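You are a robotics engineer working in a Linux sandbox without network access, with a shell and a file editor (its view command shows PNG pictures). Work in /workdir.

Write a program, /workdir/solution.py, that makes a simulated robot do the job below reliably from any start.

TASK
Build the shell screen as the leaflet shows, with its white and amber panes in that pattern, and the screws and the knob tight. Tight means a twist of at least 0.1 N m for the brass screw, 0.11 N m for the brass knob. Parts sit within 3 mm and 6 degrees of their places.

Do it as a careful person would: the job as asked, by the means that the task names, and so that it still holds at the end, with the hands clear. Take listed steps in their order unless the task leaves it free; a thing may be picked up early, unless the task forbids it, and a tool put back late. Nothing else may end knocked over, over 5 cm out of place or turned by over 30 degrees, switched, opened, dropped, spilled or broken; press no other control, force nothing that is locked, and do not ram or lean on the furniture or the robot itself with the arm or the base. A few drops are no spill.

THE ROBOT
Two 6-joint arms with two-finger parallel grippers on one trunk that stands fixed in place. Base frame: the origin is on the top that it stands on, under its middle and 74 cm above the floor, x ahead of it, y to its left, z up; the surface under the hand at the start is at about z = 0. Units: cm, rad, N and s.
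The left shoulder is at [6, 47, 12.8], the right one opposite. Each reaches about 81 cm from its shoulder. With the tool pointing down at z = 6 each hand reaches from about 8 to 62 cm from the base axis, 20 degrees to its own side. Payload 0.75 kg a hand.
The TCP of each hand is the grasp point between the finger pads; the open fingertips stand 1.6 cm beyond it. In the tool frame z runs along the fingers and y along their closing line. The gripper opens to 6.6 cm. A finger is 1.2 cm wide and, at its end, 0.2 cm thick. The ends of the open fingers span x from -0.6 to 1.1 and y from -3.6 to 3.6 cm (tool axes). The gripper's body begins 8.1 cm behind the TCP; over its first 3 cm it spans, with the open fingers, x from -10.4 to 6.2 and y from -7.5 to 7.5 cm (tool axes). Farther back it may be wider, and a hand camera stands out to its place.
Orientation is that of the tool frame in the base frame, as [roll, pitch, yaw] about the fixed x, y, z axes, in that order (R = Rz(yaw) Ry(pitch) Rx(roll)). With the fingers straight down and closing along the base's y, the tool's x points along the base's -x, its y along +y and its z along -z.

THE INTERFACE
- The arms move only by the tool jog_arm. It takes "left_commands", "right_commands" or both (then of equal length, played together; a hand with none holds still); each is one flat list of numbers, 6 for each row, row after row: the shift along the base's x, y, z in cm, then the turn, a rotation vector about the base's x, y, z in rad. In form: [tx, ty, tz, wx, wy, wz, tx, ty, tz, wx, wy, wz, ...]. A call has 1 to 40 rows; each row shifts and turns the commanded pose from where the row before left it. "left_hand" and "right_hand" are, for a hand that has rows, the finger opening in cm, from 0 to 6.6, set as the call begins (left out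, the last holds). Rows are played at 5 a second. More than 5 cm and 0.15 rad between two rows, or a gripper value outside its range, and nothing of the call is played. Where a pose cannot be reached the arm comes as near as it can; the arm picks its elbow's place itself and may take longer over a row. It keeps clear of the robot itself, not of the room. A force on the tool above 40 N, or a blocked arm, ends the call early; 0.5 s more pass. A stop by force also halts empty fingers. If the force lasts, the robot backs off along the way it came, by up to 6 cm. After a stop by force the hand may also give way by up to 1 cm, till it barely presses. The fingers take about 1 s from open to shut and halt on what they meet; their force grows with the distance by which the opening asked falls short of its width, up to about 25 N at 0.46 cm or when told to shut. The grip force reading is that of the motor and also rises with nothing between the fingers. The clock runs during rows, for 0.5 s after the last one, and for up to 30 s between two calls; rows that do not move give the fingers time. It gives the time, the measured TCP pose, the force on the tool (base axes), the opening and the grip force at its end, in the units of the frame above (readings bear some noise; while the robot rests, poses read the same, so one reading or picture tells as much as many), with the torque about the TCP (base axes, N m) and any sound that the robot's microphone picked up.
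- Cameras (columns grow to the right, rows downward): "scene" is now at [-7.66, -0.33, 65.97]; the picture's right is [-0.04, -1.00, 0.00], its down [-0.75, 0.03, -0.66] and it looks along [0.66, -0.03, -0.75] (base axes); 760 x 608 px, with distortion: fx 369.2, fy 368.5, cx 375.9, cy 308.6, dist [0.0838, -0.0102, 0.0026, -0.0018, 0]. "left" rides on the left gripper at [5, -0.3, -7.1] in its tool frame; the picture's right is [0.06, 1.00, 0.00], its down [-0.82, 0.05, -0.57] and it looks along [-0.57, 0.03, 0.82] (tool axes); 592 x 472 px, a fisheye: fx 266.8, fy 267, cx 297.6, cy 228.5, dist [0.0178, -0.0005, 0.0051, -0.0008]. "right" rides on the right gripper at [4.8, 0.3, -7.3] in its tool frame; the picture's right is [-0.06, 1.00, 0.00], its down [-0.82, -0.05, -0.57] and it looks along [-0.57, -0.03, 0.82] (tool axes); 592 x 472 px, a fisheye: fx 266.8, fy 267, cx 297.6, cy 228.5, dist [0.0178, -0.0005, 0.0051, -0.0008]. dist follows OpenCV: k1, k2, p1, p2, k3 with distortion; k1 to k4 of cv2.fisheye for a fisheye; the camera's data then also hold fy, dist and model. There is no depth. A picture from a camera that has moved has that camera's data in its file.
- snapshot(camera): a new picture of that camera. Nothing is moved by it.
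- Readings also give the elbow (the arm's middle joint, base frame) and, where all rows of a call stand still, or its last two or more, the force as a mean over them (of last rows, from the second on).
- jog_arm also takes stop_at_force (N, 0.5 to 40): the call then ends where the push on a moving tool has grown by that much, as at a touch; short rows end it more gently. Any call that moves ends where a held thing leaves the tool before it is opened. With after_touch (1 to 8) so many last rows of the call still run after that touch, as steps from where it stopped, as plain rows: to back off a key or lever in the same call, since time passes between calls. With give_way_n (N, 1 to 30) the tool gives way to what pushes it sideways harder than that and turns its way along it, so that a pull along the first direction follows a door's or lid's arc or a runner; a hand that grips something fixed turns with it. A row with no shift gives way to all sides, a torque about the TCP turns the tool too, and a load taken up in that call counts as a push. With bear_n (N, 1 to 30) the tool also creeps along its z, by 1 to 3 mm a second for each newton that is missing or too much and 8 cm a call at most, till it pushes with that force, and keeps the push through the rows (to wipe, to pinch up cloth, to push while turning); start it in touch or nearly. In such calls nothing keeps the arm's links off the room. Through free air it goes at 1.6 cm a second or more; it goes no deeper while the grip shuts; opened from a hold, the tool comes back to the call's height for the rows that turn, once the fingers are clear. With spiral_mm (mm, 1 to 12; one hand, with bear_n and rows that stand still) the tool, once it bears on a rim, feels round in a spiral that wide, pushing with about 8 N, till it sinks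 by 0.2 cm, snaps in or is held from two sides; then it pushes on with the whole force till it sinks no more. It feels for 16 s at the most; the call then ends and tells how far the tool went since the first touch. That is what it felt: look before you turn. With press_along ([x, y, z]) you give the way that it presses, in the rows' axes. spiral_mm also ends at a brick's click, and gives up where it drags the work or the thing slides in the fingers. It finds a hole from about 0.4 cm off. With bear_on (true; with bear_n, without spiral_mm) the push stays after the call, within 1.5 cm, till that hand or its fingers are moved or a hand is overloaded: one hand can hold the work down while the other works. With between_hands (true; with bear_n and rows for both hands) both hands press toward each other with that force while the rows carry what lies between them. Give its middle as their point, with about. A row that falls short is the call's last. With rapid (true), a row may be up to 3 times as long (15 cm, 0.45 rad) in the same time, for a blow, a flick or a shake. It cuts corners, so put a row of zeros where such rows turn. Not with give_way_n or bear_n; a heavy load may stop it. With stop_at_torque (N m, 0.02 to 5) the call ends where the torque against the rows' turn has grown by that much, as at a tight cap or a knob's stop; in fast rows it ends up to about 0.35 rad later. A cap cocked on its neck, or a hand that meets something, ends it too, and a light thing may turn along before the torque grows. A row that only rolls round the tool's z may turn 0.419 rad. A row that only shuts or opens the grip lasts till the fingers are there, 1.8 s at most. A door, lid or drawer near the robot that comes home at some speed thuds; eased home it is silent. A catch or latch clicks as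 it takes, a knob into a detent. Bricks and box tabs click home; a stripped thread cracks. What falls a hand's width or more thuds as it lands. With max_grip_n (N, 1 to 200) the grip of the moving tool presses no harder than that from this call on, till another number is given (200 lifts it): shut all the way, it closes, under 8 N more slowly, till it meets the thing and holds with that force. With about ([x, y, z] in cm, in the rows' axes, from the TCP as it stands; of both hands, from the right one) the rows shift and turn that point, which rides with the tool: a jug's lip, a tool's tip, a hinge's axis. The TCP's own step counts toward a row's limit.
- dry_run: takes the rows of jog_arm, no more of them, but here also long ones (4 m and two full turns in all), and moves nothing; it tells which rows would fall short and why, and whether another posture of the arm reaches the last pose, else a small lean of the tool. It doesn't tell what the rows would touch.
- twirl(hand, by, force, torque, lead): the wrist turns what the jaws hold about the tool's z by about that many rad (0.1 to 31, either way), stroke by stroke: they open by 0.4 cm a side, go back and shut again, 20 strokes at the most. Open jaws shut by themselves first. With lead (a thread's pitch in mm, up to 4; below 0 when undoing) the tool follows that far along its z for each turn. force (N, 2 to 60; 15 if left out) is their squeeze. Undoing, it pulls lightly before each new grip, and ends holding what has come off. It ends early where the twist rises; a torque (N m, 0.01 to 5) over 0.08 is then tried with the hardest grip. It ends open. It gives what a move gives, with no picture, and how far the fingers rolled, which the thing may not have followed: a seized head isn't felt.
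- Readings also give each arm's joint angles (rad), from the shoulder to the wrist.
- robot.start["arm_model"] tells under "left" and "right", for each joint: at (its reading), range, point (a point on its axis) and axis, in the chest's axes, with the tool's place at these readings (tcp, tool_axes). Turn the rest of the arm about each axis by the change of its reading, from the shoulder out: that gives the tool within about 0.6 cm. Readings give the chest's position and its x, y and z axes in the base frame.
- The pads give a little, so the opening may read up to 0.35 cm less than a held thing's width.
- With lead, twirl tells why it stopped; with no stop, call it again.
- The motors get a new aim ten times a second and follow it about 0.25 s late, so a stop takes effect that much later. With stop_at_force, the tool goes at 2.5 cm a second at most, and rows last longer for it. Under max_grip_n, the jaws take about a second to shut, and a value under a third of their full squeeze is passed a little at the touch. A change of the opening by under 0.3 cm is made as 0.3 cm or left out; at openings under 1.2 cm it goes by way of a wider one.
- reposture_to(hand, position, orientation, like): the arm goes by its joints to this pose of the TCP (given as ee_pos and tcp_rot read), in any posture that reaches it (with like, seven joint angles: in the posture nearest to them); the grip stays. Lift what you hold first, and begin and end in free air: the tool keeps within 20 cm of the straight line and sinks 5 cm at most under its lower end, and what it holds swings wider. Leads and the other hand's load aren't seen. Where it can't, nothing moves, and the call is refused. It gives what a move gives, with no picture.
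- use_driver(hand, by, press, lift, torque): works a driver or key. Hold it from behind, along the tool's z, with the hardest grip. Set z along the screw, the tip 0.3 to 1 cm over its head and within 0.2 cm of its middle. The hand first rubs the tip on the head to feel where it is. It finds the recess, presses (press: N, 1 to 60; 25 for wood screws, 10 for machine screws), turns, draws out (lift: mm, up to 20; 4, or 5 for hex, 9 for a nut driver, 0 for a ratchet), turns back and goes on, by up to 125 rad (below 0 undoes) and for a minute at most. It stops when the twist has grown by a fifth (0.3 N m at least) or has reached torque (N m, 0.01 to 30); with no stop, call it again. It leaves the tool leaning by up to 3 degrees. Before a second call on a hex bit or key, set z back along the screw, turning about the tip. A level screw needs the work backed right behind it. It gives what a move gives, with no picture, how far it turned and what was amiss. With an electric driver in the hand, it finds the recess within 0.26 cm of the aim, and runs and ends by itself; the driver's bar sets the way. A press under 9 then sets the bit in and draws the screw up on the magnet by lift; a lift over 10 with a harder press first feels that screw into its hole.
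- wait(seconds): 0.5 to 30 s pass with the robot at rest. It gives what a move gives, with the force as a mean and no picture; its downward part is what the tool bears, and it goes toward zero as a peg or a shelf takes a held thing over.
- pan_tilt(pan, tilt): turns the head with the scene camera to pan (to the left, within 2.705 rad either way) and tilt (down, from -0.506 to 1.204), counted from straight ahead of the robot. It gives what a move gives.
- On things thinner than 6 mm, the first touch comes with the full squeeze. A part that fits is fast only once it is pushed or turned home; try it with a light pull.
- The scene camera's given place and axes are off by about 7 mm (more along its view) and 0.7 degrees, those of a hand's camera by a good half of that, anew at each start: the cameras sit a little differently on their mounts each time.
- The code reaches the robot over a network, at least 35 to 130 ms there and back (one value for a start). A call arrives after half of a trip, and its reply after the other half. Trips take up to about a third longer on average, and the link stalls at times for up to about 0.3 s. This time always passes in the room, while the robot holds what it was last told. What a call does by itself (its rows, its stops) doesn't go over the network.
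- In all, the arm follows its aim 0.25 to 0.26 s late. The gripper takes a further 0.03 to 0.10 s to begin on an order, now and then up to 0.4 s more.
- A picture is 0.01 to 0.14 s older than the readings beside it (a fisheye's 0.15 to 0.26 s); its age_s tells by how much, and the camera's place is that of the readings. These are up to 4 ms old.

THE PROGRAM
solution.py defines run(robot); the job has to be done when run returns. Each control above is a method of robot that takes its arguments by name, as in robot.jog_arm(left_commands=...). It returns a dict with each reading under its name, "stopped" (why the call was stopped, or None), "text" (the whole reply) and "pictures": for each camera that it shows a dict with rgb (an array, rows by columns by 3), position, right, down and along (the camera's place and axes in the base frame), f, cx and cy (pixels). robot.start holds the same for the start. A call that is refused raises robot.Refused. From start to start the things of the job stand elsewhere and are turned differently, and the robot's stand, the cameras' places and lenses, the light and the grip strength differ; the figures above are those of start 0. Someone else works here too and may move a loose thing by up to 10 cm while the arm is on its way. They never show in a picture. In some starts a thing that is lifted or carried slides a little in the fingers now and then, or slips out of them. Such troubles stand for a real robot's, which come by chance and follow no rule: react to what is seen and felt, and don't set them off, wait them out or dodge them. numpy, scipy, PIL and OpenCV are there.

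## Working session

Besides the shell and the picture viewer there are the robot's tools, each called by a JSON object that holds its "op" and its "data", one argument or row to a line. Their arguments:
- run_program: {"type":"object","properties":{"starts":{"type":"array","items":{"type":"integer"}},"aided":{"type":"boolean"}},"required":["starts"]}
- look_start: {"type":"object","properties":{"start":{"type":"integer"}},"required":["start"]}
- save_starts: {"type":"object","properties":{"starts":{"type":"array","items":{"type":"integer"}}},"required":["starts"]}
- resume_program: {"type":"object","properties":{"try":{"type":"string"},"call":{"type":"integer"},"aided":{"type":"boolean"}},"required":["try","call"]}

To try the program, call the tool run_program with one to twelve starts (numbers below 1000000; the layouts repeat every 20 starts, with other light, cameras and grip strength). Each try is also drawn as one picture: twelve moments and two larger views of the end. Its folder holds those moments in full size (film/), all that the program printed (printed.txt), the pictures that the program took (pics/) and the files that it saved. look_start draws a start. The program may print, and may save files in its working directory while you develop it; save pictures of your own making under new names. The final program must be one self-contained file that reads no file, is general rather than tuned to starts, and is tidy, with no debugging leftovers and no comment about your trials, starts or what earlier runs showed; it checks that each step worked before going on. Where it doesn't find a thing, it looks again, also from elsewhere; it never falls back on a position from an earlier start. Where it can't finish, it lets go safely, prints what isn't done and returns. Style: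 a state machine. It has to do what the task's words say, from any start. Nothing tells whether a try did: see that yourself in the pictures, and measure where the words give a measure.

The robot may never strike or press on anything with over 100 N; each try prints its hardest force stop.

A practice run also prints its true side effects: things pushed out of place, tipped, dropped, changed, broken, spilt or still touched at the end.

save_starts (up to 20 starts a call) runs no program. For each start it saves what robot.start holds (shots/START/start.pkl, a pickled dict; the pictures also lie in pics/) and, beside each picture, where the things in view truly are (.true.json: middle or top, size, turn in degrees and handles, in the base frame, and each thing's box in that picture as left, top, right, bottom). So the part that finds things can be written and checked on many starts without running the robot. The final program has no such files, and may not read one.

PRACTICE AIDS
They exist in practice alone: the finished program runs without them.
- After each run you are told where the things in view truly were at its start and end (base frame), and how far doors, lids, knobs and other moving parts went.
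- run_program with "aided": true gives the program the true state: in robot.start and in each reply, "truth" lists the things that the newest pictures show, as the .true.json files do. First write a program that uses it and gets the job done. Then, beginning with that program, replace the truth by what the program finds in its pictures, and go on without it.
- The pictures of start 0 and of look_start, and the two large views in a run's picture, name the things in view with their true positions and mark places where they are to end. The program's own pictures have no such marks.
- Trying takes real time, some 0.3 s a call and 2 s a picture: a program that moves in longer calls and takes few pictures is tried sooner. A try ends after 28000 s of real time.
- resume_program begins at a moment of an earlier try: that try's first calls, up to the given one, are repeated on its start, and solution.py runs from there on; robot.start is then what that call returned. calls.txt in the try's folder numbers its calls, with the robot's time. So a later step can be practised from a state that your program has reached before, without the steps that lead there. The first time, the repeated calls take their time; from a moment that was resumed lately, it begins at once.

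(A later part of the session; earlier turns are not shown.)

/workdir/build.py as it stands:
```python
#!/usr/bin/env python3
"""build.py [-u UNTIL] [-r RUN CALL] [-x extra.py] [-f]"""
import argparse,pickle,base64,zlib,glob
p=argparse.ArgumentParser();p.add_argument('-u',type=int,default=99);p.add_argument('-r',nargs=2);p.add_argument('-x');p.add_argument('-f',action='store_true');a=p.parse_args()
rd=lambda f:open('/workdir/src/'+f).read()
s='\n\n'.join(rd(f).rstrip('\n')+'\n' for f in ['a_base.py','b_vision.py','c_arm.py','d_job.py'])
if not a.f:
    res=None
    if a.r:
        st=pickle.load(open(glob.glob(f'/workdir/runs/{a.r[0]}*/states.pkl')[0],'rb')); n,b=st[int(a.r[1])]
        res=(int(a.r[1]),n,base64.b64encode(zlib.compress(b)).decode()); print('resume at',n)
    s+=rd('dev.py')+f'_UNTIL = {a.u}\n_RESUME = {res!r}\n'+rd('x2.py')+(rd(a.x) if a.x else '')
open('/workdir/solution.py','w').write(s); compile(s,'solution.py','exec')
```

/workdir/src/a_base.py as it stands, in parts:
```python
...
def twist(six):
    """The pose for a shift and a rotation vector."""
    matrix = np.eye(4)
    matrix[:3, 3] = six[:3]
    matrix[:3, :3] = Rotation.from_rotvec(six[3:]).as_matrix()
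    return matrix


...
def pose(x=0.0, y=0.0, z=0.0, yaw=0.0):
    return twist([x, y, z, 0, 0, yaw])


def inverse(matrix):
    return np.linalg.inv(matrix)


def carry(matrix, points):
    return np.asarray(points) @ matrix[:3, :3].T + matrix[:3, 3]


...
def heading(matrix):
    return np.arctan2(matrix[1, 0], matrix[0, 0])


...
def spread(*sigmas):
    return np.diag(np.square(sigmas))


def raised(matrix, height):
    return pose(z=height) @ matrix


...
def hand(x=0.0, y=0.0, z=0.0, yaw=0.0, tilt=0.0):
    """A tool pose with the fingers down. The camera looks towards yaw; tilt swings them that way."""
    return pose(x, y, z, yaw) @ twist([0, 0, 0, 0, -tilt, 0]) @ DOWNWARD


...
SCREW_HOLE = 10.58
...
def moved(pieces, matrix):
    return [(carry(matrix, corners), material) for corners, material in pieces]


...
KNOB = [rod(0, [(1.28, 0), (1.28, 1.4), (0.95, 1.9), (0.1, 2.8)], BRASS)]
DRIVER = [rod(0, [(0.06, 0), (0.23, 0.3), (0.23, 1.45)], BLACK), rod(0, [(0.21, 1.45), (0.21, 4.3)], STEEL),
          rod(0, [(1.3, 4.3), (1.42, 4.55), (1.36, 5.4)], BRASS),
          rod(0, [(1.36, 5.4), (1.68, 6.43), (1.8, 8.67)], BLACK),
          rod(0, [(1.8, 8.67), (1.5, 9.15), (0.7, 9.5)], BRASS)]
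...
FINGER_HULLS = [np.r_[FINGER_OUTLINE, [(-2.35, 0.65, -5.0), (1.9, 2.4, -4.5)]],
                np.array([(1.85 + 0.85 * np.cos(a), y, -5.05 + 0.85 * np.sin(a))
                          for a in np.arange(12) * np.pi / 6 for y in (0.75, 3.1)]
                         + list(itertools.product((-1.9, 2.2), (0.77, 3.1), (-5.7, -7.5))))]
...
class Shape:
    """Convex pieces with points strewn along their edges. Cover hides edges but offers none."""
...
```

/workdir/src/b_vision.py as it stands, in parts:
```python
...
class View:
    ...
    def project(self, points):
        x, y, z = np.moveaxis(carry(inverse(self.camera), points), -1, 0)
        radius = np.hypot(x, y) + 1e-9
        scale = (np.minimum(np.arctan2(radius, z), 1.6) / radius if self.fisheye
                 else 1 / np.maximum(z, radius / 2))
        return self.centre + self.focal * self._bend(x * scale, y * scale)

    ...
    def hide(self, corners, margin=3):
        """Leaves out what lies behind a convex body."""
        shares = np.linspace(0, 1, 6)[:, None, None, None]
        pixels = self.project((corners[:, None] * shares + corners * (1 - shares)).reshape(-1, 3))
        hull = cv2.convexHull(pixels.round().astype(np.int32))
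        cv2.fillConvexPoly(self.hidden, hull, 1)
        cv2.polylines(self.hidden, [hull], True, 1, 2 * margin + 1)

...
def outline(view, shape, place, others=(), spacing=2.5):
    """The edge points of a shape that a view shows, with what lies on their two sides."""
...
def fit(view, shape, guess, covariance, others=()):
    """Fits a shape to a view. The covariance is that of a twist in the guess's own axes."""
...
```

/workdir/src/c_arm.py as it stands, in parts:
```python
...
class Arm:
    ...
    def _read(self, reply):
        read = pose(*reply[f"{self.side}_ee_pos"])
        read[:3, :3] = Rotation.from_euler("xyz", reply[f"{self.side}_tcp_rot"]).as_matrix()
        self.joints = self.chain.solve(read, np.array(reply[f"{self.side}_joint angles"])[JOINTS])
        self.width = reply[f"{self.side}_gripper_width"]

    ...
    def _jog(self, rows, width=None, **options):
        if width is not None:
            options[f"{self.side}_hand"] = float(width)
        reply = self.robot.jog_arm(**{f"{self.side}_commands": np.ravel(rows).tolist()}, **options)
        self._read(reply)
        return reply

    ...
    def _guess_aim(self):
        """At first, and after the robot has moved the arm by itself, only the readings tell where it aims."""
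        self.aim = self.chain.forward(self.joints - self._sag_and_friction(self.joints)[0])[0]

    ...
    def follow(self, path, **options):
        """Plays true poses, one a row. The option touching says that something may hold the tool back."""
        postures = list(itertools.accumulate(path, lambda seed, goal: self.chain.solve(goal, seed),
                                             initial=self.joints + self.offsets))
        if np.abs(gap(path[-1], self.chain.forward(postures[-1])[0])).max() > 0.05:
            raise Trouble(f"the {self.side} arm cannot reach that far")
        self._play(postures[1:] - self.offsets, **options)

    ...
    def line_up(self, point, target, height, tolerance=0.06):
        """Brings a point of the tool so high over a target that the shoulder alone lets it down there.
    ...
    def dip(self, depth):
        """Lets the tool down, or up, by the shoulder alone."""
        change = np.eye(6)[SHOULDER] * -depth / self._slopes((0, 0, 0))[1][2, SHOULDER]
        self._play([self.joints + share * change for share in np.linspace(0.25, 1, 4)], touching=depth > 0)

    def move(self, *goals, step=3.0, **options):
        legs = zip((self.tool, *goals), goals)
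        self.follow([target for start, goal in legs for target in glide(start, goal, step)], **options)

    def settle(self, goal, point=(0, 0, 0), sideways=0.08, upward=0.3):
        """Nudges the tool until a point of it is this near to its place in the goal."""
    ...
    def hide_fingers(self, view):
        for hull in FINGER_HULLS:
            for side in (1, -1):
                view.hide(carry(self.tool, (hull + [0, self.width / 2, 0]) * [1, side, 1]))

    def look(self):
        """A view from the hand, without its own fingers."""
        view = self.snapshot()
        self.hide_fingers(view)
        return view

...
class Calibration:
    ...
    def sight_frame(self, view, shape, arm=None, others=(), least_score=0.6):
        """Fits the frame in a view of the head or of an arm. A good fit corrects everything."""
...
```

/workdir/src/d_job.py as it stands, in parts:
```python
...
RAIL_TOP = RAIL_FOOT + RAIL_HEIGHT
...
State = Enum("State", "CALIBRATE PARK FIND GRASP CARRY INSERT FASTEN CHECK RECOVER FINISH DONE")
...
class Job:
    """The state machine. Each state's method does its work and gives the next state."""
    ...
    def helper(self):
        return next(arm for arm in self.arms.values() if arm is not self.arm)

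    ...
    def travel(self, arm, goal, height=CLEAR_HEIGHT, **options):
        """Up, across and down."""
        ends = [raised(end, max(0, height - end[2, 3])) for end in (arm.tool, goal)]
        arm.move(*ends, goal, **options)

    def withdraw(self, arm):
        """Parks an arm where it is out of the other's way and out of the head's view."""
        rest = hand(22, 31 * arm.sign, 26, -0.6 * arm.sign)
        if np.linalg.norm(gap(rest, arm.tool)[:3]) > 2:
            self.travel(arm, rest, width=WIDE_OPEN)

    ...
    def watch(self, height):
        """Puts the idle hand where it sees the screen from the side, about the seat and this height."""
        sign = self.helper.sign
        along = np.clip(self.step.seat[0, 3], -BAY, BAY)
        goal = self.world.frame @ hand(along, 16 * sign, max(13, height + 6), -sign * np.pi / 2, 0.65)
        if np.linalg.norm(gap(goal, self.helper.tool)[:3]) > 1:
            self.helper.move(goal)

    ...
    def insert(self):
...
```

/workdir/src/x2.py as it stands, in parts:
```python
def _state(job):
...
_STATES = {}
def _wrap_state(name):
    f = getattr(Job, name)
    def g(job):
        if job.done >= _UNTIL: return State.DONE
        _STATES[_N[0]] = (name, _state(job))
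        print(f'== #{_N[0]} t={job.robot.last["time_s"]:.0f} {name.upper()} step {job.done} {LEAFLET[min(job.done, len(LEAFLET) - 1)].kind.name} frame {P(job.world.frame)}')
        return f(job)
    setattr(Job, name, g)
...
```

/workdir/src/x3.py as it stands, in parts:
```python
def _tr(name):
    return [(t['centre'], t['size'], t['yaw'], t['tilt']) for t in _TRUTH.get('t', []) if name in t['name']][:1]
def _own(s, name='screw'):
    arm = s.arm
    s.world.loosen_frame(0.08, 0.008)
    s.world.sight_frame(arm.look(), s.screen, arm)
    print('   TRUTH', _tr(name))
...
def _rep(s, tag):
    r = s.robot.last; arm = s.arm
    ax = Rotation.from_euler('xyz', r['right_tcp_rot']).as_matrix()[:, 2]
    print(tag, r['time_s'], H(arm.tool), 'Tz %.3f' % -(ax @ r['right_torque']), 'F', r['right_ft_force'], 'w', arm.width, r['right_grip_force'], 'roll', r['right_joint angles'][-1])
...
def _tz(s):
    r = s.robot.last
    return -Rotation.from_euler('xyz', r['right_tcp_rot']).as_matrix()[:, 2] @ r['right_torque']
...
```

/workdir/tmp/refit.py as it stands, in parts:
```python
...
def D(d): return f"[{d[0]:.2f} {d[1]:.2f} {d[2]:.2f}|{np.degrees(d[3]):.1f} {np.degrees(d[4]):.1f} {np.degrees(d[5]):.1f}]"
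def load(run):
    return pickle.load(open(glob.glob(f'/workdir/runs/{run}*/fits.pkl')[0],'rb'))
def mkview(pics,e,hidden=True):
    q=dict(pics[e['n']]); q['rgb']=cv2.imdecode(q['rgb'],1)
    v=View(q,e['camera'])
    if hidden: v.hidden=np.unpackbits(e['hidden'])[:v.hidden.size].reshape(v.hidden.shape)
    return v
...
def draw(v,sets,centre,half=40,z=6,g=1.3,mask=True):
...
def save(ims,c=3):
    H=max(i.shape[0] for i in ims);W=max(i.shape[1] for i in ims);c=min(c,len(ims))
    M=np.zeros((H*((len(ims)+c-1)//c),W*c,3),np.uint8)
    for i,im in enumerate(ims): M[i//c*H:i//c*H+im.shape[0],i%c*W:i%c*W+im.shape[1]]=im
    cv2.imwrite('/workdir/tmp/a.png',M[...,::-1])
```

View /workdir/runs/027_start0/film.png

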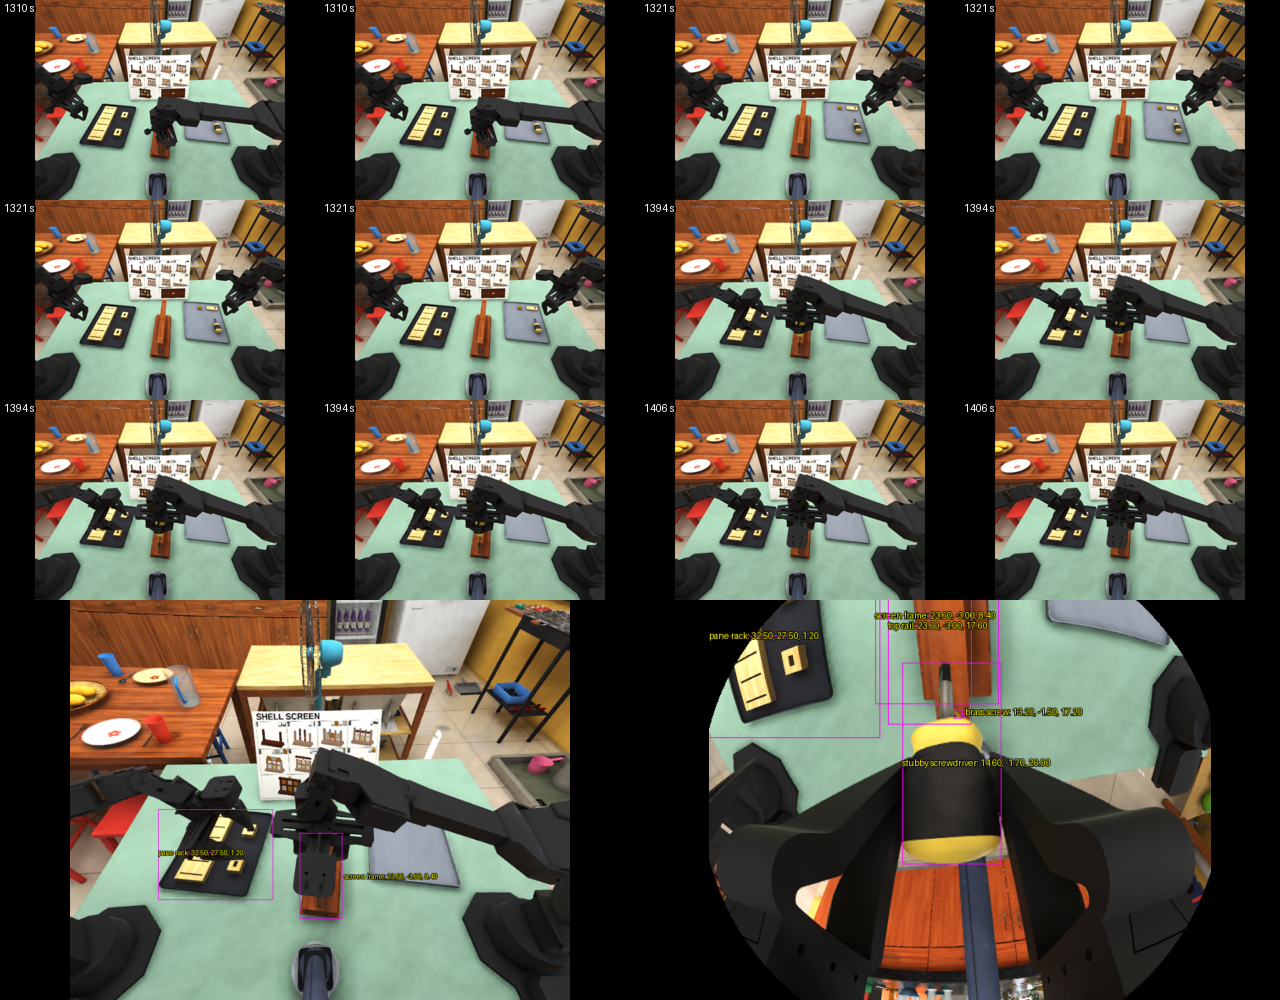

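```bash
cd /workdir && cat > tmp/d4.py <<'E'
import sys; sys.path.insert(0,'tmp')
from refit import *
run=sys.argv[1]
pics,log=load(run); ims=[]
st=pickle.load(open(glob.glob(f'runs/{run}*/states.pkl')[0],'rb')); job=pickle.loads(list(st.values())[0][1])
mount=job[2]['arms']['right'][2]['mount']
sh=Shape(DRIVER)
for a in sys.argv[2:]:
    n,off=a.split(':'); n=int(n); off=np.radians(float(off))
    v=mkview(pics,dict(n=n,camera=mount),False)
    for hull in FINGER_HULLS:
        for side in (1,-1): v.hide((hull+[0,3.25/2,0])*[1,side,1])
    piv=twist([0,0,0,0,off+np.pi,0])
    s2=Shape(moved(DRIVER,pose(z=-7)))
    f=fit(v,s2,piv,spread(.4,.1,.5,.03,.15,.001))
    h=f.pose@pose(z=-7)
    print(n,round(f.score,2),'tip',h[:3,3],'off',np.degrees(np.arctan2(-h[0,2],-h[2,2])).round(1),'side',np.degrees(h[1,2]).round(1),'at7.4',carry(h,(0,0,7.4)),D(np.sqrt(np.diag(f.covariance))))
    e=outline(v,s2,f.pose,spacing=3)
    ims.append(draw(v,[(v.project(carry(f.pose,e.points)),(255,0,0))],v.project(carry(f.pose,(0,0,-2))),half=150,z=2,mask=False,g=1.5))
save(ims,3)
E
python3 tmp/d4.py 027 706:84 711:84 714:84 716:52 718:45 721:45
```

```text
706 0.48 tip [ 6.94 -0.04  0.89] off 83.7 side -0.4 at7.4 [-0.41 -0.09  0.08] [0.02 0.01 0.01|0.1 0.2 0.1]
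711 0.48 tip [ 6.69 -0.06  1.46] off 80.5 side -0.1 at7.4 [-0.61 -0.07  0.24] [0.02 0.01 0.01|0.1 0.3 0.1]
714 0.5 tip [6.52 0.23 1.49] off 80.6 side -2.2 at7.4 [-0.77 -0.05  0.28] [0.02 0.01 0.02|0.1 0.3 0.1]
716 0.64 tip [ 4.88 -0.11  4.83] off 46.9 side 0.5 at7.4 [-0.53 -0.05 -0.22] [0.02 0.01 0.01|0.2 0.3 0.1]
718 0.64 tip [ 4.33 -0.15  5.36] off 40.4 side 1.3 at7.4 [-0.47  0.01 -0.27] [0.02 0.01 0.01|0.1 0.3 0.1]
721 0.64 tip [ 4.33 -0.17  5.36] off 40.5 side 1.3 at7.4 [-0.47  0.   -0.27] [0.02 0.01 0.01|0.1 0.3 0.1]
```

View /workdir/tmp/a.png

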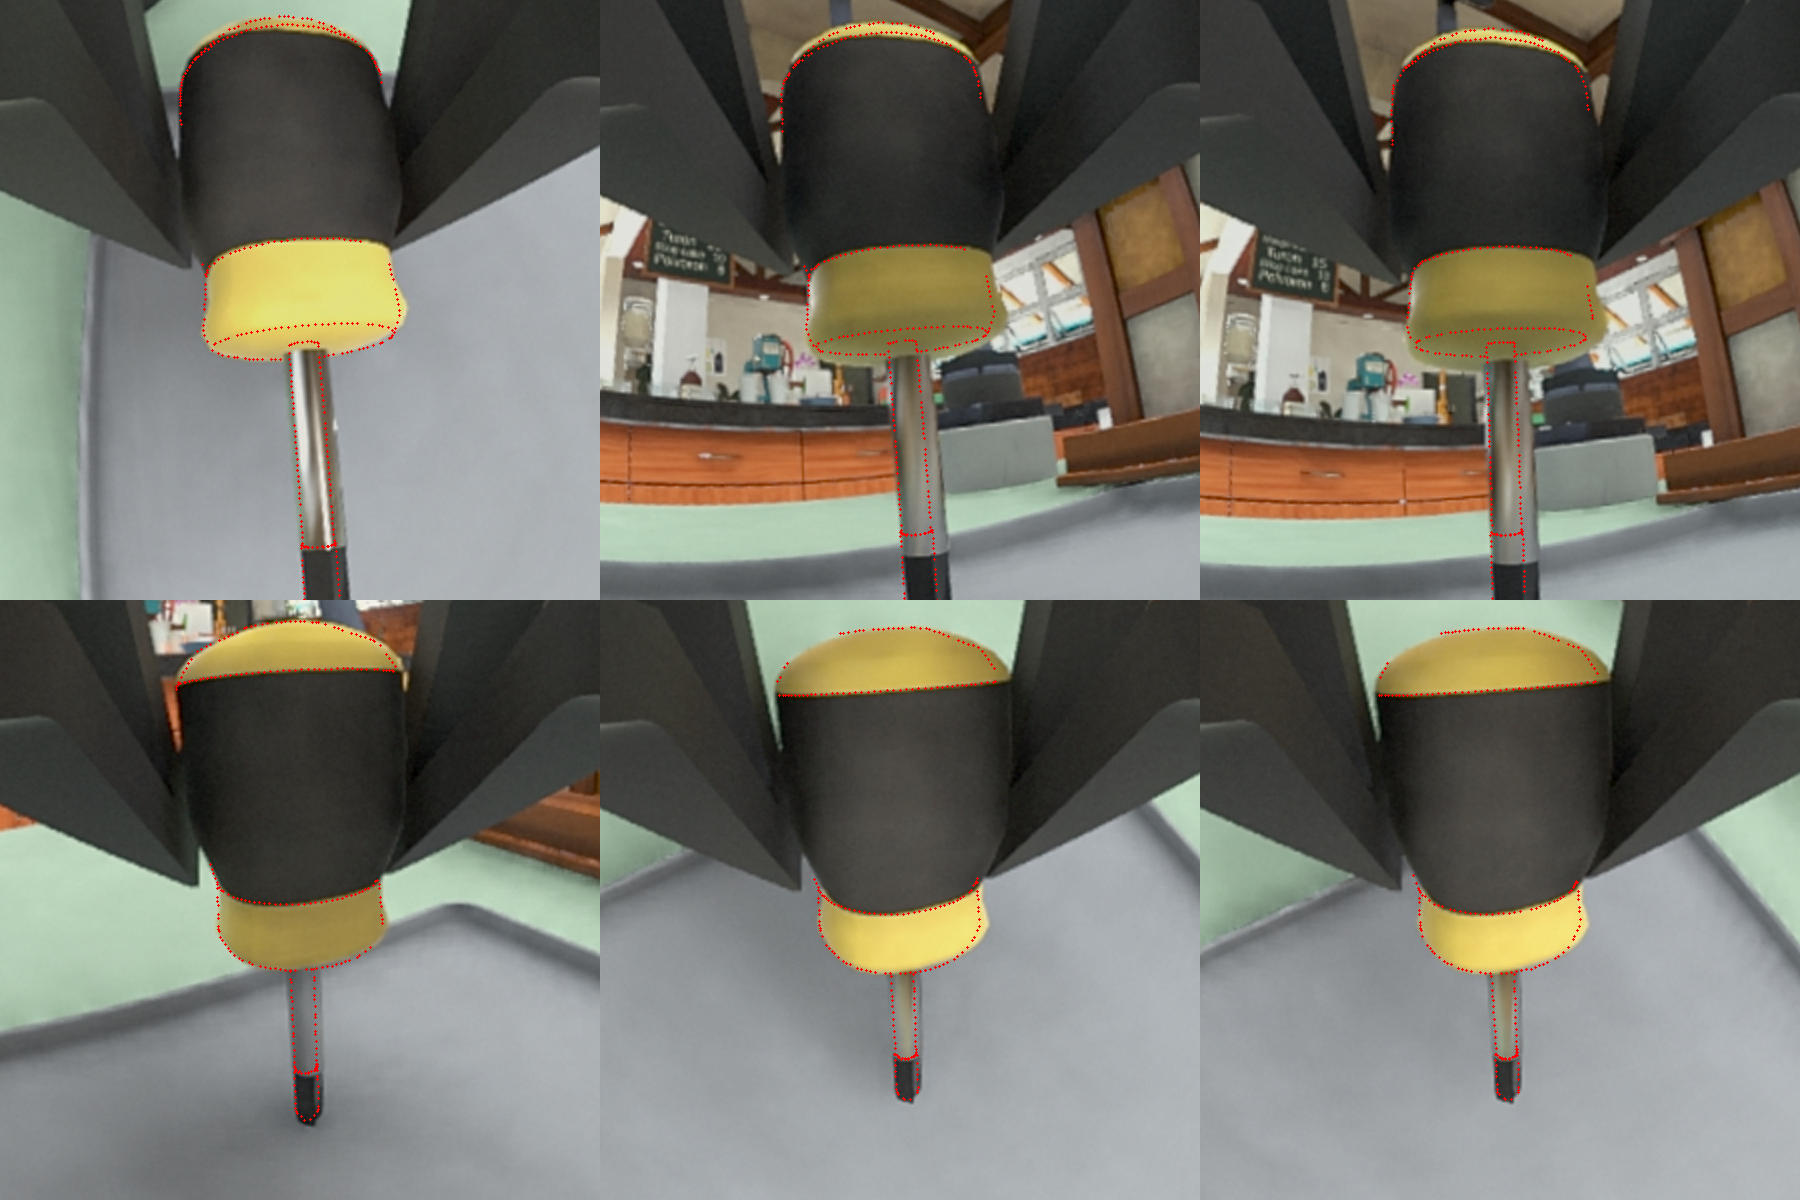

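```bash
cd /workdir && sed -i 's/rod(0, \[(0.06, 0), (0.23, 0.3), (0.23, 1.45)\], BLACK), rod(0, \[(0.21, 1.45), (0.21, 4.3)\], STEEL)/rod(0, [(0.08, 0), (0.26, 0.3), (0.26, 1.4)], BLACK), rod(0, [(0.26, 1.4), (0.26, 4.25)], STEEL)/; s/(1.3, 4.3), (1.42, 4.55)/(1.33, 4.25), (1.45, 4.5)/' src/a_base.py && python3 tmp/d4.py 027 706:84 711:84 714:84 716:52 718:45 721:45
cat src/x4.py > src/x3.py && cat >> src/x3.py <<'E'
LYING = pose(6.9, 0, 1.0) @ twist([0,0,0,0,-np.pi/2+.09,0])
_PD = Shape(moved(DRIVER, pose(z=-6.9)))
def _held(s, view, held, cov, tag):
    f = fit(view, _PD, s.arm.tool @ held @ pose(z=6.9), cov)
    h = inverse(s.arm.tool) @ f.pose @ pose(z=-6.9)
    print(tag, 'score %.2f' % f.score, 'tip', h[:3, 3], 'off %.1f side %.1f' % (np.degrees(np.arctan2(-h[0,2],-h[2,2])), np.degrees(h[1,2])), 'at6.9', carry(h, (0, 0, 6.9)), _tr('driver'))
    return h, f.covariance
def _fasten(s):
    arm = s.arm
    _own(s)
    arm.move(raised(arm.tool, 5))
    s.withdraw(arm)
    lying = Shape(moved(DRIVER, LYING))
    part = pose(26.6, -35.4, .4, np.radians(-9))
    grip = hand(-0.2, 0, 1.85, np.pi - 1e-3)
    s.travel(arm, raised(part @ grip, 4), width=6.6)
    part = fit(arm.look(), lying, part, spread(.3,.3,.15,.01,.01,.08)).pose
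    part = pose(*part[:3, 3], heading(part))
    arm.move(raised(part @ grip, .8), step=1)
    arm.move(part @ grip, step=.6); arm.settle(part @ grip, sideways=.1, upward=.15)
    held = inverse(arm.tool) @ part @ LYING
    arm.grip(0); _rep(s, 'GRIP')
    arm.move(raised(arm.tool, 5), step=1)
    held, _ = _held(s, arm.look(), held, spread(.1,.1,.2,.02,.05,.001), 'LIFTED')
    yaw = np.radians(146); spot = np.array([24, -26, .4])
    offs = lambda h: np.arctan2(-h[0, 2], -h[2, 2])
    def stand(held, tilt, z):
        G = carry(held, (0, 0, 6.9)); h = hand(0, 0, 0, yaw, tilt)
        return pose(*(spot + [0, 0, 6.9 + z] - h[:3, :3] @ G)) @ h
    tilt = offs(held)
    arm.move(raised(arm.tool, 6), stand(held, tilt, 3), stand(held, tilt, 1))
    arm.grip(0, max_grip_n=12); _rep(s, 'light')
    arm.move(stand(held, tilt, -.3), step=.4, touching=True); _rep(s, 'on')
    spot[:2] = (arm.tool @ held)[:2, 3]
    for k in range(6):
        goal = max(0, tilt - .5)
        arm.follow([stand(held, t, -.45) for t in np.linspace(tilt, goal, 10 if tilt else 3)], touching=True); _rep(s, 'pivot')
        tilt = goal
        guess = held @ pose(z=6.9) @ twist([0, 0, 0, 0, tilt - offs(held), 0]) @ pose(z=-6.9)
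        held, _ = _held(s, arm.look(), guess, spread(.15,.05,.3,.02,.1,.001), 'PIVOT')
        print('   tip at', (arm.tool @ held)[:3, 3])
        spot[:2] = (arm.tool @ held)[:2, 3]
        if abs(offs(held)) < .015: break
    arm.grip(0, max_grip_n=200); _rep(s, 'firm')
    arm.move(raised(arm.tool, 3), step=1)
    held, _ = _held(s, arm.look(), held, spread(.15,.05,.2,.02,.04,.001), 'UP')
    s.watch(RAIL_TOP)
    for yaw in (3.14, 1.57, 0):
        g = s.world.frame @ hand(-SCREW_HOLE, 0, 26.3, yaw - .001)
        s.travel(arm, g, height=28) if yaw > 3 else arm.move(g)
        v = arm.look()
        s.world.sight_frame(v, s.screen, arm, [(Shape(DRIVER), arm.tool @ held)])
        h, c = _held(s, v, held, spread(.15,.05,.2,.02,.04,.001), 'OWN')
        v = s.helper.look()
        s.world.sight_frame(v, s.screen, s.helper)
        arm.hide_fingers(v)
        h, c = _held(s, v, h, c + spread(.1,.1,.1,.01,.01,.001), 'SIDE %.1f' % yaw)
    held = h
    target = carry(s.world.frame, (-SCREW_HOLE, 0, RAIL_TOP + .47))
    g = s.world.frame @ hand(); g[:3, 3] = target + [0, 0, .6] - g[:3, :3] @ held[:3, 3]
    arm.move(g, step=.6)
    arm.line_up(held[:3, 3], target, .55)
    print('tip', (arm.tool @ held)[:3, 3], target, _N[0]); _rep(s, 'READY'); s.helper.look()
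    _STATES['held'] = held; _STATES[_N[0]] = ('fasten', _state(s))
    r = s.robot.use_driver(hand='right', by=6, press=10, lift=4, torque=0.2); arm._read(r); arm._guess_aim()
    _rep(s, 'USED'); s.helper.look(); _held(s, arm.look(), held, spread(.15,.05,.2,.02,.04,.001), 'AFTER'); print(_tr('screw'))
    return State.DONE
Job.fasten = _fasten
_wrap_state('fasten')
E
./build.py -r 024 598 -x x3.py
```

```text
706 0.5 tip [ 6.85 -0.08  1.1 ] off 82.4 side -0.1 at7.4 [-0.49 -0.09  0.13] [0.01 0.01 0.01|0.1 0.2 0.1]
711 0.51 tip [ 6.64 -0.11  1.57] off 79.7 side 0.3 at7.4 [-0.64 -0.07  0.25] [0.02 0.01 0.01|0.1 0.3 0.1]
714 0.41 tip [6.57 0.03 1.39] off 81.3 side 0.8 at7.4 [-0.74  0.13  0.27] [0.02 0.01 0.02|0.2 0.3 0.1]
716 0.7 tip [ 4.88 -0.17  4.83] off 47.1 side 0.8 at7.4 [-0.54 -0.07 -0.21] [0.02 0.01 0.00|0.2 0.2 0.1]
718 0.64 tip [ 4.28 -0.19  5.39] off 40.2 side 1.3 at7.4 [-0.49 -0.02 -0.26] [0.02 0.01 0.01|0.1 0.2 0.1]
721 0.65 tip [ 4.29 -0.19  5.39] off 40.2 side 1.3 at7.4 [-0.49 -0.02 -0.26] [0.02 0.01 0.01|0.1 0.2 0.1]
resume at fasten
```

{"op": "resume_program", "data": {
  "try": "024_start0",
  "call": 687,
  "aided": true
}}

```text
start 0: the program ran to its end; ended at 1433 s after 48 calls; force stops 0; side effects: screen driver is still touched; picture: runs/028_start0/film.png
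truly, at the start (base frame, cm): screen frame middle [34.3, 2.7, 8.4], turned -4.0 degrees; white pane middle [24.2, 33.4, 3.4], turned -100.0 degrees; amber pane middle [36.1, 31.3, 3.4], turned -100.0 degrees; white pane middle [28.2, 32.7, 3.4], turned -100.0 degrees; amber pane middle [40.0, 30.6, 3.4], turned -100.0 degrees; white pane middle [32.1, 32.0, 3.4], turned -100.0 degrees; amber pane middle [43.9, 29.9, 3.4], turned -100.0 degrees; grooved post middle [26.2, 21.9, 8.3], turned -100.0 degrees; grooved post middle [38.0, 19.8, 8.3], turned -100.0 degrees; cross bar middle [35.1, -28.7, 1.2], turned -94.0 degrees; cross bar middle [30.3, -28.1, 1.2], turned -103.0 degrees; cross bar middle [25.6, -27.4, 1.2], turned -96.0 degrees; top rail middle [34.0, -21.7, 1.9], turned -8.0 degrees; brass screw middle [41.7, -35.8, 1.4], turned -98.0 degrees; brass screw middle [41.3, -39.3, 1.4], turned -98.0 degrees; brass knob middle [42.0, -29.6, 1.8], turned -98.0 degrees
truly, at the end (base frame, cm): screen frame middle [23.6, -3.0, 8.4], turned -8.0 degrees; white pane middle [17.0, -2.1, 6.0], turned -8.0 degrees; amber pane middle [23.6, -3.0, 6.0], turned -8.0 degrees; white pane middle [30.2, -4.0, 6.0], turned -8.0 degrees; amber pane middle [17.0, -2.1, 13.6], turned -7.0 degrees; white pane middle [23.6, -3.0, 13.6], turned -8.0 degrees; amber pane middle [30.2, -4.0, 13.6], turned -9.0 degrees; grooved post middle [20.3, -2.5, 8.9], turned -8.0 degrees; grooved post middle [26.9, -3.5, 8.9], turned -8.0 degrees; cross bar middle [30.3, -4.0, 9.8], turned 171.0 degrees; cross bar middle [17.1, -2.0, 9.8], turned 173.0 degrees; cross bar middle [23.6, -3.0, 9.8], turned 172.0 degrees; top rail middle [23.6, -3.0, 17.6], turned -8.0 degrees; brass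 screw middle [13.2, -1.5, 17.2], turned 157.0 degrees; brass knob middle [42.1, -29.6, 1.8], turned -98.0 degrees; stubby screwdriver middle [12.0, -3.3, 21.7], turned -147.0 degrees
2.74,-0.06|0.0,0.1,-8.1) moved [-0.20 0.07 -0.05|0.1 0.1 0.1] sd [0.02 0.01 0.02|0.0 0.1 0.0]
   #720 fit 5 score 0.53 at (13.11,-1.11,26.31|3.2,-0.2,-95.3) moved [-0.02 -0.03 -0.03|0.3 -0.1 -0.0] sd [0.01 0.01 0.02|0.2 0.1 0.1]
OWN score 0.53 tip [-0.24 -0.29  6.68] off 0.2 side 3.1 at6.9 [-0.26  0.08 -0.21] [([13.1, -1.8, 24.4], [9.5, 3.6, 3.3], -74.0, 85)]
   #721 fit 34 score 0.84 at (23.72,-2.85,-0.02|-0.1,-0.0,-8.2) moved [-0.00 -0.01 -0.01|-0.0 0.0 0.0] sd [0.01 0.01 0.01|0.1 0.1 0.1]
   #721 fit 5 score 0.78 at (13.02,-1.24,26.58|3.1,-0.3,-95.3) moved [0.14 -0.07 0.27|-0.1 -0.1 -0.0] sd [0.08 0.05 0.02|0.5 0.5 0.1]
SIDE 1.6 score 0.78 tip [-0.08 -0.21  6.41] off 0.3 side 3.0 at6.9 [-0.12  0.15 -0.48] [([13.1, -1.8, 24.4], [9.5, 3.6, 3.3], -74.0, 85)]
   #722 right -> (13.24,-1.32,26.27|-0.0,-0.0,-8.2) err [0.07 -0.03 0.02|-0.1 -0.3 0.0] F [0.4, -1.3, -2.9] w 3.02 
   #723 fit 34 score 0.79 at (23.85,-2.78,0.02|0.1,-0.2,-8.3) moved [0.12 0.08 0.04|0.1 -0.2 -0.1] sd [0.03 0.02 0.03|0.0 0.1 0.1]
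   #723 fit 5 score 0.54 at (13.47,-1.41,26.56|2.8,0.2,174.8) moved [0.03 0.05 0.06|-0.1 0.1 0.0] sd [0.01 0.01 0.02|0.3 0.2 0.1]
OWN score 0.54 tip [-0.22 -0.32  6.59] off -0.1 side 2.7 at6.9 [-0.21  0.01 -0.3 ] [([12.9, -1.7, 24.5], [9.5, 3.6, 3.3], -164.0, 85)]
   #724 fit 34 score 0.86 at (23.71,-2.83,-0.03|-0.1,-0.0,-8.2) moved [-0.01 0.01 -0.01|-0.0 0.0 0.0] sd [0.01 0.01 0.01|0.1 0.1 0.1]
   #724 fit 5 score 0.62 at (13.34,-1.40,26.82|2.7,0.3,174.8) moved [0.13 0.02 0.26|-0.0 0.0 0.0] sd [0.06 0.09 0.03|0.6 0.5 0.1]
SIDE 0.0 score 0.62 tip [-0.1  -0.33  6.33] off -0.1 side 2.7 at6.9 [-0.08 -0.01 -0.56] [([12.9, -1.7, 24.5], [9.5, 3.6, 3.3], -164.0, 85)]
   #725 right -> (13.19,-0.97,25.20|-0.1,-0.1,-8.2) err [-0.01 -0.09 0.26|0.2 -0.2 0.1] F [0.0, -7.1, -6.6] w 3.02 
tip [13.23 -1.32 18.77] [13.24 -1.32 18.27] 731
READY 1406.0 (13.17,-0.98,25.10|-0.0,-0.1,-8.1) Tz -0.018 F [0.3, 2.3, -1.3] w 3.02 24.1 roll 1.567
   #733 use_driver STOP the bit has slid off the head turned: 0.0 / stopped: the bit has slid off the head
USED 1432.8 (12.73,-2.49,23.29|30.2,-6.0,121.2) Tz -0.019 F [-5.5, -15.8, -8.3] w 3.02 23.6 roll -0.723
   #735 fit 5 score 0.49 at (12.84,-2.46,23.62|-26.3,6.8,-55.8) moved [-0.08 -0.01 -0.23|0.7 -0.9 0.0] sd [0.01 0.01 0.01|0.4 0.2 0.1]
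AFTER score 0.49 tip [-0.08 -0.42  6.55] off 0.7 side 3.4 at6.9 [-0.17 -0.01 -0.33] [([12.0, -3.3, 21.7], [9.5, 3.6, 3.3], -147.0, 88)]
[([13.2, -1.5, 17.2], [1.1, 1.1, 2.0], 157.0, 0)]
calls 735 real 115
```

```bash
cd /workdir; grep -v ' fit ' runs/028_start0/printed.txt | cut -c1-700
```

```text
== #687 t=1312 FASTEN step 12 screw frame (23.80,-2.75,0.00|0.0,0.0,-8.3)
   TRUTH [([13.2, -1.5, 17.2], [1.1, 1.1, 2.0], 157.0, 0)]
   #689 right -> (13.39,-1.59,24.37|-0.1,0.1,-68.7) err [-0.13 0.01 0.15|0.3 -0.0 0.1] F [-0.4, -5.0, -3.5] w 2.18 
   #690 right -> (22.00,-31.00,26.00|0.0,-0.0,34.4) err [0.15 0.04 0.05|0.4 -0.4 -0.3] F [0.3, -0.3, -2.3] w 6.59 
   #691 right -> (26.40,-35.37,6.25|0.0,-0.0,170.9) err [0.21 -0.04 0.32|0.2 -0.7 -0.0] F [-1.3, -1.4, -0.9] w 6.59 
   #693 right -> (26.34,-35.40,3.02|0.0,-0.0,170.8) err [0.16 0.18 0.12|0.1 -0.6 -0.1] F [-2.9, -2.7, 0.6] w 6.59 
   #694 right -> (26.34,-35.40,2.22|0.0,-0.0,170.8) err [0.21 0.09 0.00|0.2 -0.1 -0.1] F [3.6, 1.6, -0.9] w 6.59 
   #695 right -> (26.34,-35.40,2.22|0.0,-0.0,170.8) err [0.10 0.06 -0.03|0.0 0.1 -0.1] F [3.0, 3.1, 1.1] w 6.59 
   #696 right -> (26.34,-35.40,2.22|0.0,-0.0,170.8) err [0.12 0.06 -0.03|0.1 -0.1 0.3] F [1.5, 1.0, -1.5] w 6.57 
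   #697 right -> (26.34,-35.40,2.22|0.0,-0.0,170.8) err [0.03 -0.02 -0.03|0.1 -0.1 0.2] F [3.7, 2.9, 1.5] w 6.59 
GRIP 1339.7 (26.37,-35.43,2.20|-0.1,-0.0,170.8) Tz 0.029 F [-0.8, -0.7, 0.6] w 3.23 24.3 roll -2.459
   #699 right -> (26.37,-35.43,7.20|-0.1,-0.0,170.8) err [-0.05 -0.04 -0.12|-0.3 0.3 0.2] F [2.8, 0.8, -2.5] w 3.23 
LIFTED score 0.51 tip [ 6.89 -0.25  1.1 ] off 82.2 side 1.2 at6.9 [ 0.06 -0.11  0.15] [([28.6, -35.9, 6.9], [9.5, 3.6, 3.3], -6.0, 1)]
   #701 right -> (24.06,-26.17,8.38|0.0,-82.2,146.0) err [0.02 -0.18 -0.35|0.1 -0.5 0.6] F [-1.6, -0.5, -0.8] w 3.23 
light 1351.1 (24.11,-26.34,8.04|-3.1,-81.9,149.4) Tz -0.016 F [0.4, 0.3, -0.3] w 3.25 12.6 roll -2.705
   #703 right -> (24.06,-26.17,7.08|0.0,-82.2,146.0) err [-0.01 0.01 0.63|1.3 -0.1 -0.1] F [6.0, 2.6, 12.7] w 3.23 T
on 1353.5 (24.05,-26.16,7.71|-9.3,-82.7,155.1) Tz 0.025 F [6.0, 2.6, 12.7] w 3.23 12.4 roll -2.73
   #704 right -> (24.10,-25.85,6.99|0.0,-53.5,146.0) err [-0.23 0.12 0.54|0.8 0.4 -0.2] F [-1.5, -1.3, 9.6] w 3.25 T
pivot 1357.0 (23.87,-25.72,7.53|-0.7,-54.2,146.4) Tz -0.087 F [-1.5, -1.3, 9.6] w 3.25 12.5 roll -2.522
PIVOT score 0.19 tip [ 6.36 -0.33 -1.87] off 107.5 side 2.8 at6.9 [-0.22 -0.    0.2 ] [([24.1, -26.2, 5.2], [9.5, 3.6, 3.3], -28.0, 76)]
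   tip at [ 28.41 -28.47   3.45]
   #706 right -> (28.65,-28.63,6.94|0.0,-24.9,146.0) err [-0.05 -0.01 0.10|0.5 -0.1 -0.1] F [2.4, 1.2, 0.0] w 3.15 T
pivot 1360.9 (28.60,-28.64,7.04|-0.6,-25.1,146.1) Tz -0.049 F [2.4, 1.2, 0.0] w 3.15 10.0 roll -2.299
PIVOT score 0.28 tip [-1.41  0.05 -6.61] off -171.2 side -0.6 at6.9 [-0.36 -0.02  0.21] [([28.4, -28.6, 4.9], [9.5, 3.6, 3.3], 124.0, 101)]
   tip at [ 29.86 -29.71  13.58]
   #708 right -> (30.15,-29.93,7.06|0.0,-0.0,146.0) err [-0.09 0.14 0.19|0.6 -0.1 -0.0] F [1.7, 1.4, 0.4] w 3.15 T
pivot 1364.7 (30.06,-29.79,7.25|-0.5,-0.3,146.0) Tz -0.009 F [1.7, 1.4, 0.4] w 3.15 10.6 roll -1.929
PIVOT score 0.46 tip [ 0.09 -0.15  6.73] off 2.6 side 1.2 at6.9 [-0.22 -0.01 -0.16] [([30.4, -30.0, 5.2], [9.5, 3.6, 3.3], 4.0, 83)]
   tip at [ 30.34 -29.76   0.51]
   #710 right -> (30.52,-29.90,6.69|0.0,-0.0,146.0) err [-0.06 0.24 0.48|0.7 -0.5 0.1] F [1.3, 0.2, 0.9] w 3.04 T
pivot 1367.0 (30.46,-29.66,7.18|-0.9,0.0,146.1) Tz -0.010 F [1.3, 0.2, 0.9] w 3.04 11.4 roll -1.929
PIVOT score 0.47 tip [-0.22 -0.29  6.59] off -0.0 side 2.3 at6.9 [-0.22 -0.02 -0.3 ] [([30.7, -29.9, 5.2], [9.5, 3.6, 3.3], -4.0, 85)]
   tip at [ 30.59 -29.36   0.58]
firm 1369.4 (30.46,-29.67,7.18|-0.9,0.0,146.1) Tz -0.016 F [1.5, 3.2, 5.4] w 3.02 24.1 roll -1.929
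   #713 right -> (30.46,-29.67,10.18|-0.9,0.0,146.1) err [-0.16 -0.16 -0.02|0.2 0.2 -0.0] F [-2.0, 0.4, -2.8] w 3.02 
UP score 0.54 tip [-0.24 -0.28  6.65] off 0.1 side 2.8 at6.9 [-0.24  0.05 -0.25] [([30.5, -30.1, 8.2], [9.5, 3.6, 3.3], -3.0, 85)]
   #715 left -> (19.36,14.06,23.82|0.0,-37.3,-98.1) err [0.17 -0.03 -0.14|0.5 -0.4 0.2] F [3.0, -2.5, -0.4] w 6.57 
   #716 right -> (13.29,-1.24,26.30|0.0,0.0,171.7) err [-0.17 0.03 -0.01|0.3 0.3 -0.2] F [2.1, 13.0, 6.2] w 3.02 
OWN score 0.53 tip [-0.23 -0.3   6.66] off 0.2 side 3.4 at6.9 [-0.25  0.1  -0.23] [([13.5, -1.4, 24.6], [9.5, 3.6, 3.3], 19.0, 85)]
SIDE 3.1 score 0.69 tip [-0.1  -0.21  6.38] off 0.0 side 3.3 at6.9 [-0.1   0.19 -0.51] [([13.5, -1.4, 24.6], [9.5, 3.6, 3.3], 19.0, 85)]
   #719 right -> (13.26,-1.30,26.28|-0.0,0.1,81.7) err [-0.23 0.09 -0.20|0.2 0.1 0.0] F [0.5, 9.9, 4.0] w 3.02 
OWN score 0.53 tip [-0.24 -0.29  6.68] off 0.2 side 3.1 at6.9 [-0.26  0.08 -0.21] [([13.1, -1.8, 24.4], [9.5, 3.6, 3.3], -74.0, 85)]
SIDE 1.6 score 0.78 tip [-0.08 -0.21  6.41] off 0.3 side 3.0 at6.9 [-0.12  0.15 -0.48] [([13.1, -1.8, 24.4], [9.5, 3.6, 3.3], -74.0, 85)]
   #722 right -> (13.24,-1.32,26.27|-0.0,-0.0,-8.2) err [0.07 -0.03 0.02|-0.1 -0.3 0.0] F [0.4, -1.3, -2.9] w 3.02 
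OWN score 0.54 tip [-0.22 -0.32  6.59] off -0.1 side 2.7 at6.9 [-0.21  0.01 -0.3 ] [([12.9, -1.7, 24.5], [9.5, 3.6, 3.3], -164.0, 85)]
SIDE 0.0 score 0.62 tip [-0.1  -0.33  6.33] off -0.1 side 2.7 at6.9 [-0.08 -0.01 -0.56] [([12.9, -1.7, 24.5], [9.5, 3.6, 3.3], -164.0, 85)]
   #725 right -> (13.19,-0.97,25.20|-0.1,-0.1,-8.2) err [-0.01 -0.09 0.26|0.2 -0.2 0.1] F [0.0, -7.1, -6.6] w 3.02 
tip [13.23 -1.32 18.77] [13.24 -1.32 18.27] 731
READY 1406.0 (13.17,-0.98,25.10|-0.0,-0.1,-8.1) Tz -0.018 F [0.3, 2.3, -1.3] w 3.02 24.1 roll 1.567
   #733 use_driver STOP the bit has slid off the head turned: 0.0 / stopped: the bit has slid off the head
USED 1432.8 (12.73,-2.49,23.29|30.2,-6.0,121.2) Tz -0.019 F [-5.5, -15.8, -8.3] w 3.02 23.6 roll -0.723
AFTER score 0.49 tip [-0.08 -0.42  6.55] off 0.7 side 3.4 at6.9 [-0.17 -0.01 -0.33] [([12.0, -3.3, 21.7], [9.5, 3.6, 3.3], -147.0, 88)]
[([13.2, -1.5, 17.2], [1.1, 1.1, 2.0], 157.0, 0)]
calls 735 real 115
```

```bash
cd /workdir && tail -5 runs/028_start0/calls.txt | cut -c1-200; cp src/x3.py src/x5.py; python3 - <<'E'
import pickle
st=pickle.load(open('/workdir/runs/028_start0/states.pkl','rb')); print(list(st), st['held'].round(4).tolist())
E
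```

```text
731 1406.0 s jog_arm
732 1406.1 s snapshot
733 1432.8 s use_driver
734 1433.0 s snapshot
735 1433.1 s snapshot
[687, 'held', 732] [[0.9986, -0.0534, 0.0017, -0.0965], [-0.0534, -0.9975, 0.0464, -0.3311], [-0.0008, -0.0464, -0.9989, 6.33], [0.0, 0.0, 0.0, 1.0]]
```

```bash
cd /workdir && cat src/x4.py > src/x3.py && cat >> src/x3.py <<'E'
def _after_resume(job): pass
HELD = np.array([[0.9986, -0.0534, 0.0017, -0.0965], [-0.0534, -0.9975, 0.0464, -0.3311], [-0.0008, -0.0464, -0.9989, 6.33], [0.0, 0.0, 0.0, 1.0]])
def _turn(s, by, step, tip, **kw):
    arm = s.arm
    n = max(1, int(round(abs(by) / step))); q0 = arm.joints[-1]
    aims = [arm.aim @ pose(*tip) @ pose(yaw=by * k / n) @ pose(*-tip) for k in range(n + 1)]
    r = arm._jog(list(map(gap, aims[1:], aims)), **kw)
    arm.aim = aims[-1]
    if r['stopped']: arm._guess_aim()
    _rep(s, '  TURN %s %s rolled %.3f tip %s' % (by, kw, arm.joints[-1] - q0, carry(arm.tool, tip)))
    return r
def _fasten(s):
    arm = s.arm; tip = HELD[:3, 3]
    target = carry(s.world.frame, (-SCREW_HOLE, 0, RAIL_TOP + .47))
    _turn(s, -2.0, .14, tip)
    arm.line_up(tip, target, .5)
    arm.dip(carry(arm.tool, tip)[2] - target[2] + 1.0); _rep(s, 'PRESS %s' % carry(arm.tool, tip))
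    s.helper.look(); print(_tr('screw'))
    for k in range(9):
        r = _turn(s, .5, .1, tip, stop_at_torque=.15)
        s.helper.look(); print(_tr('screw'), _tr('frame'))
        if r['stopped'] or _tz(s) > .2: break
    _rep(s, 'END')
    arm.dip(-1.5); s.helper.look(); print(_tr('screw'), _tr('frame'))
    arm.look(); print(_tr('screw'), _tr('driver'))
    return State.DONE
Job.fasten = _fasten
_wrap_state('fasten')
E
./build.py -r 028 732 -x x3.py
```

```text
resume at fasten
```

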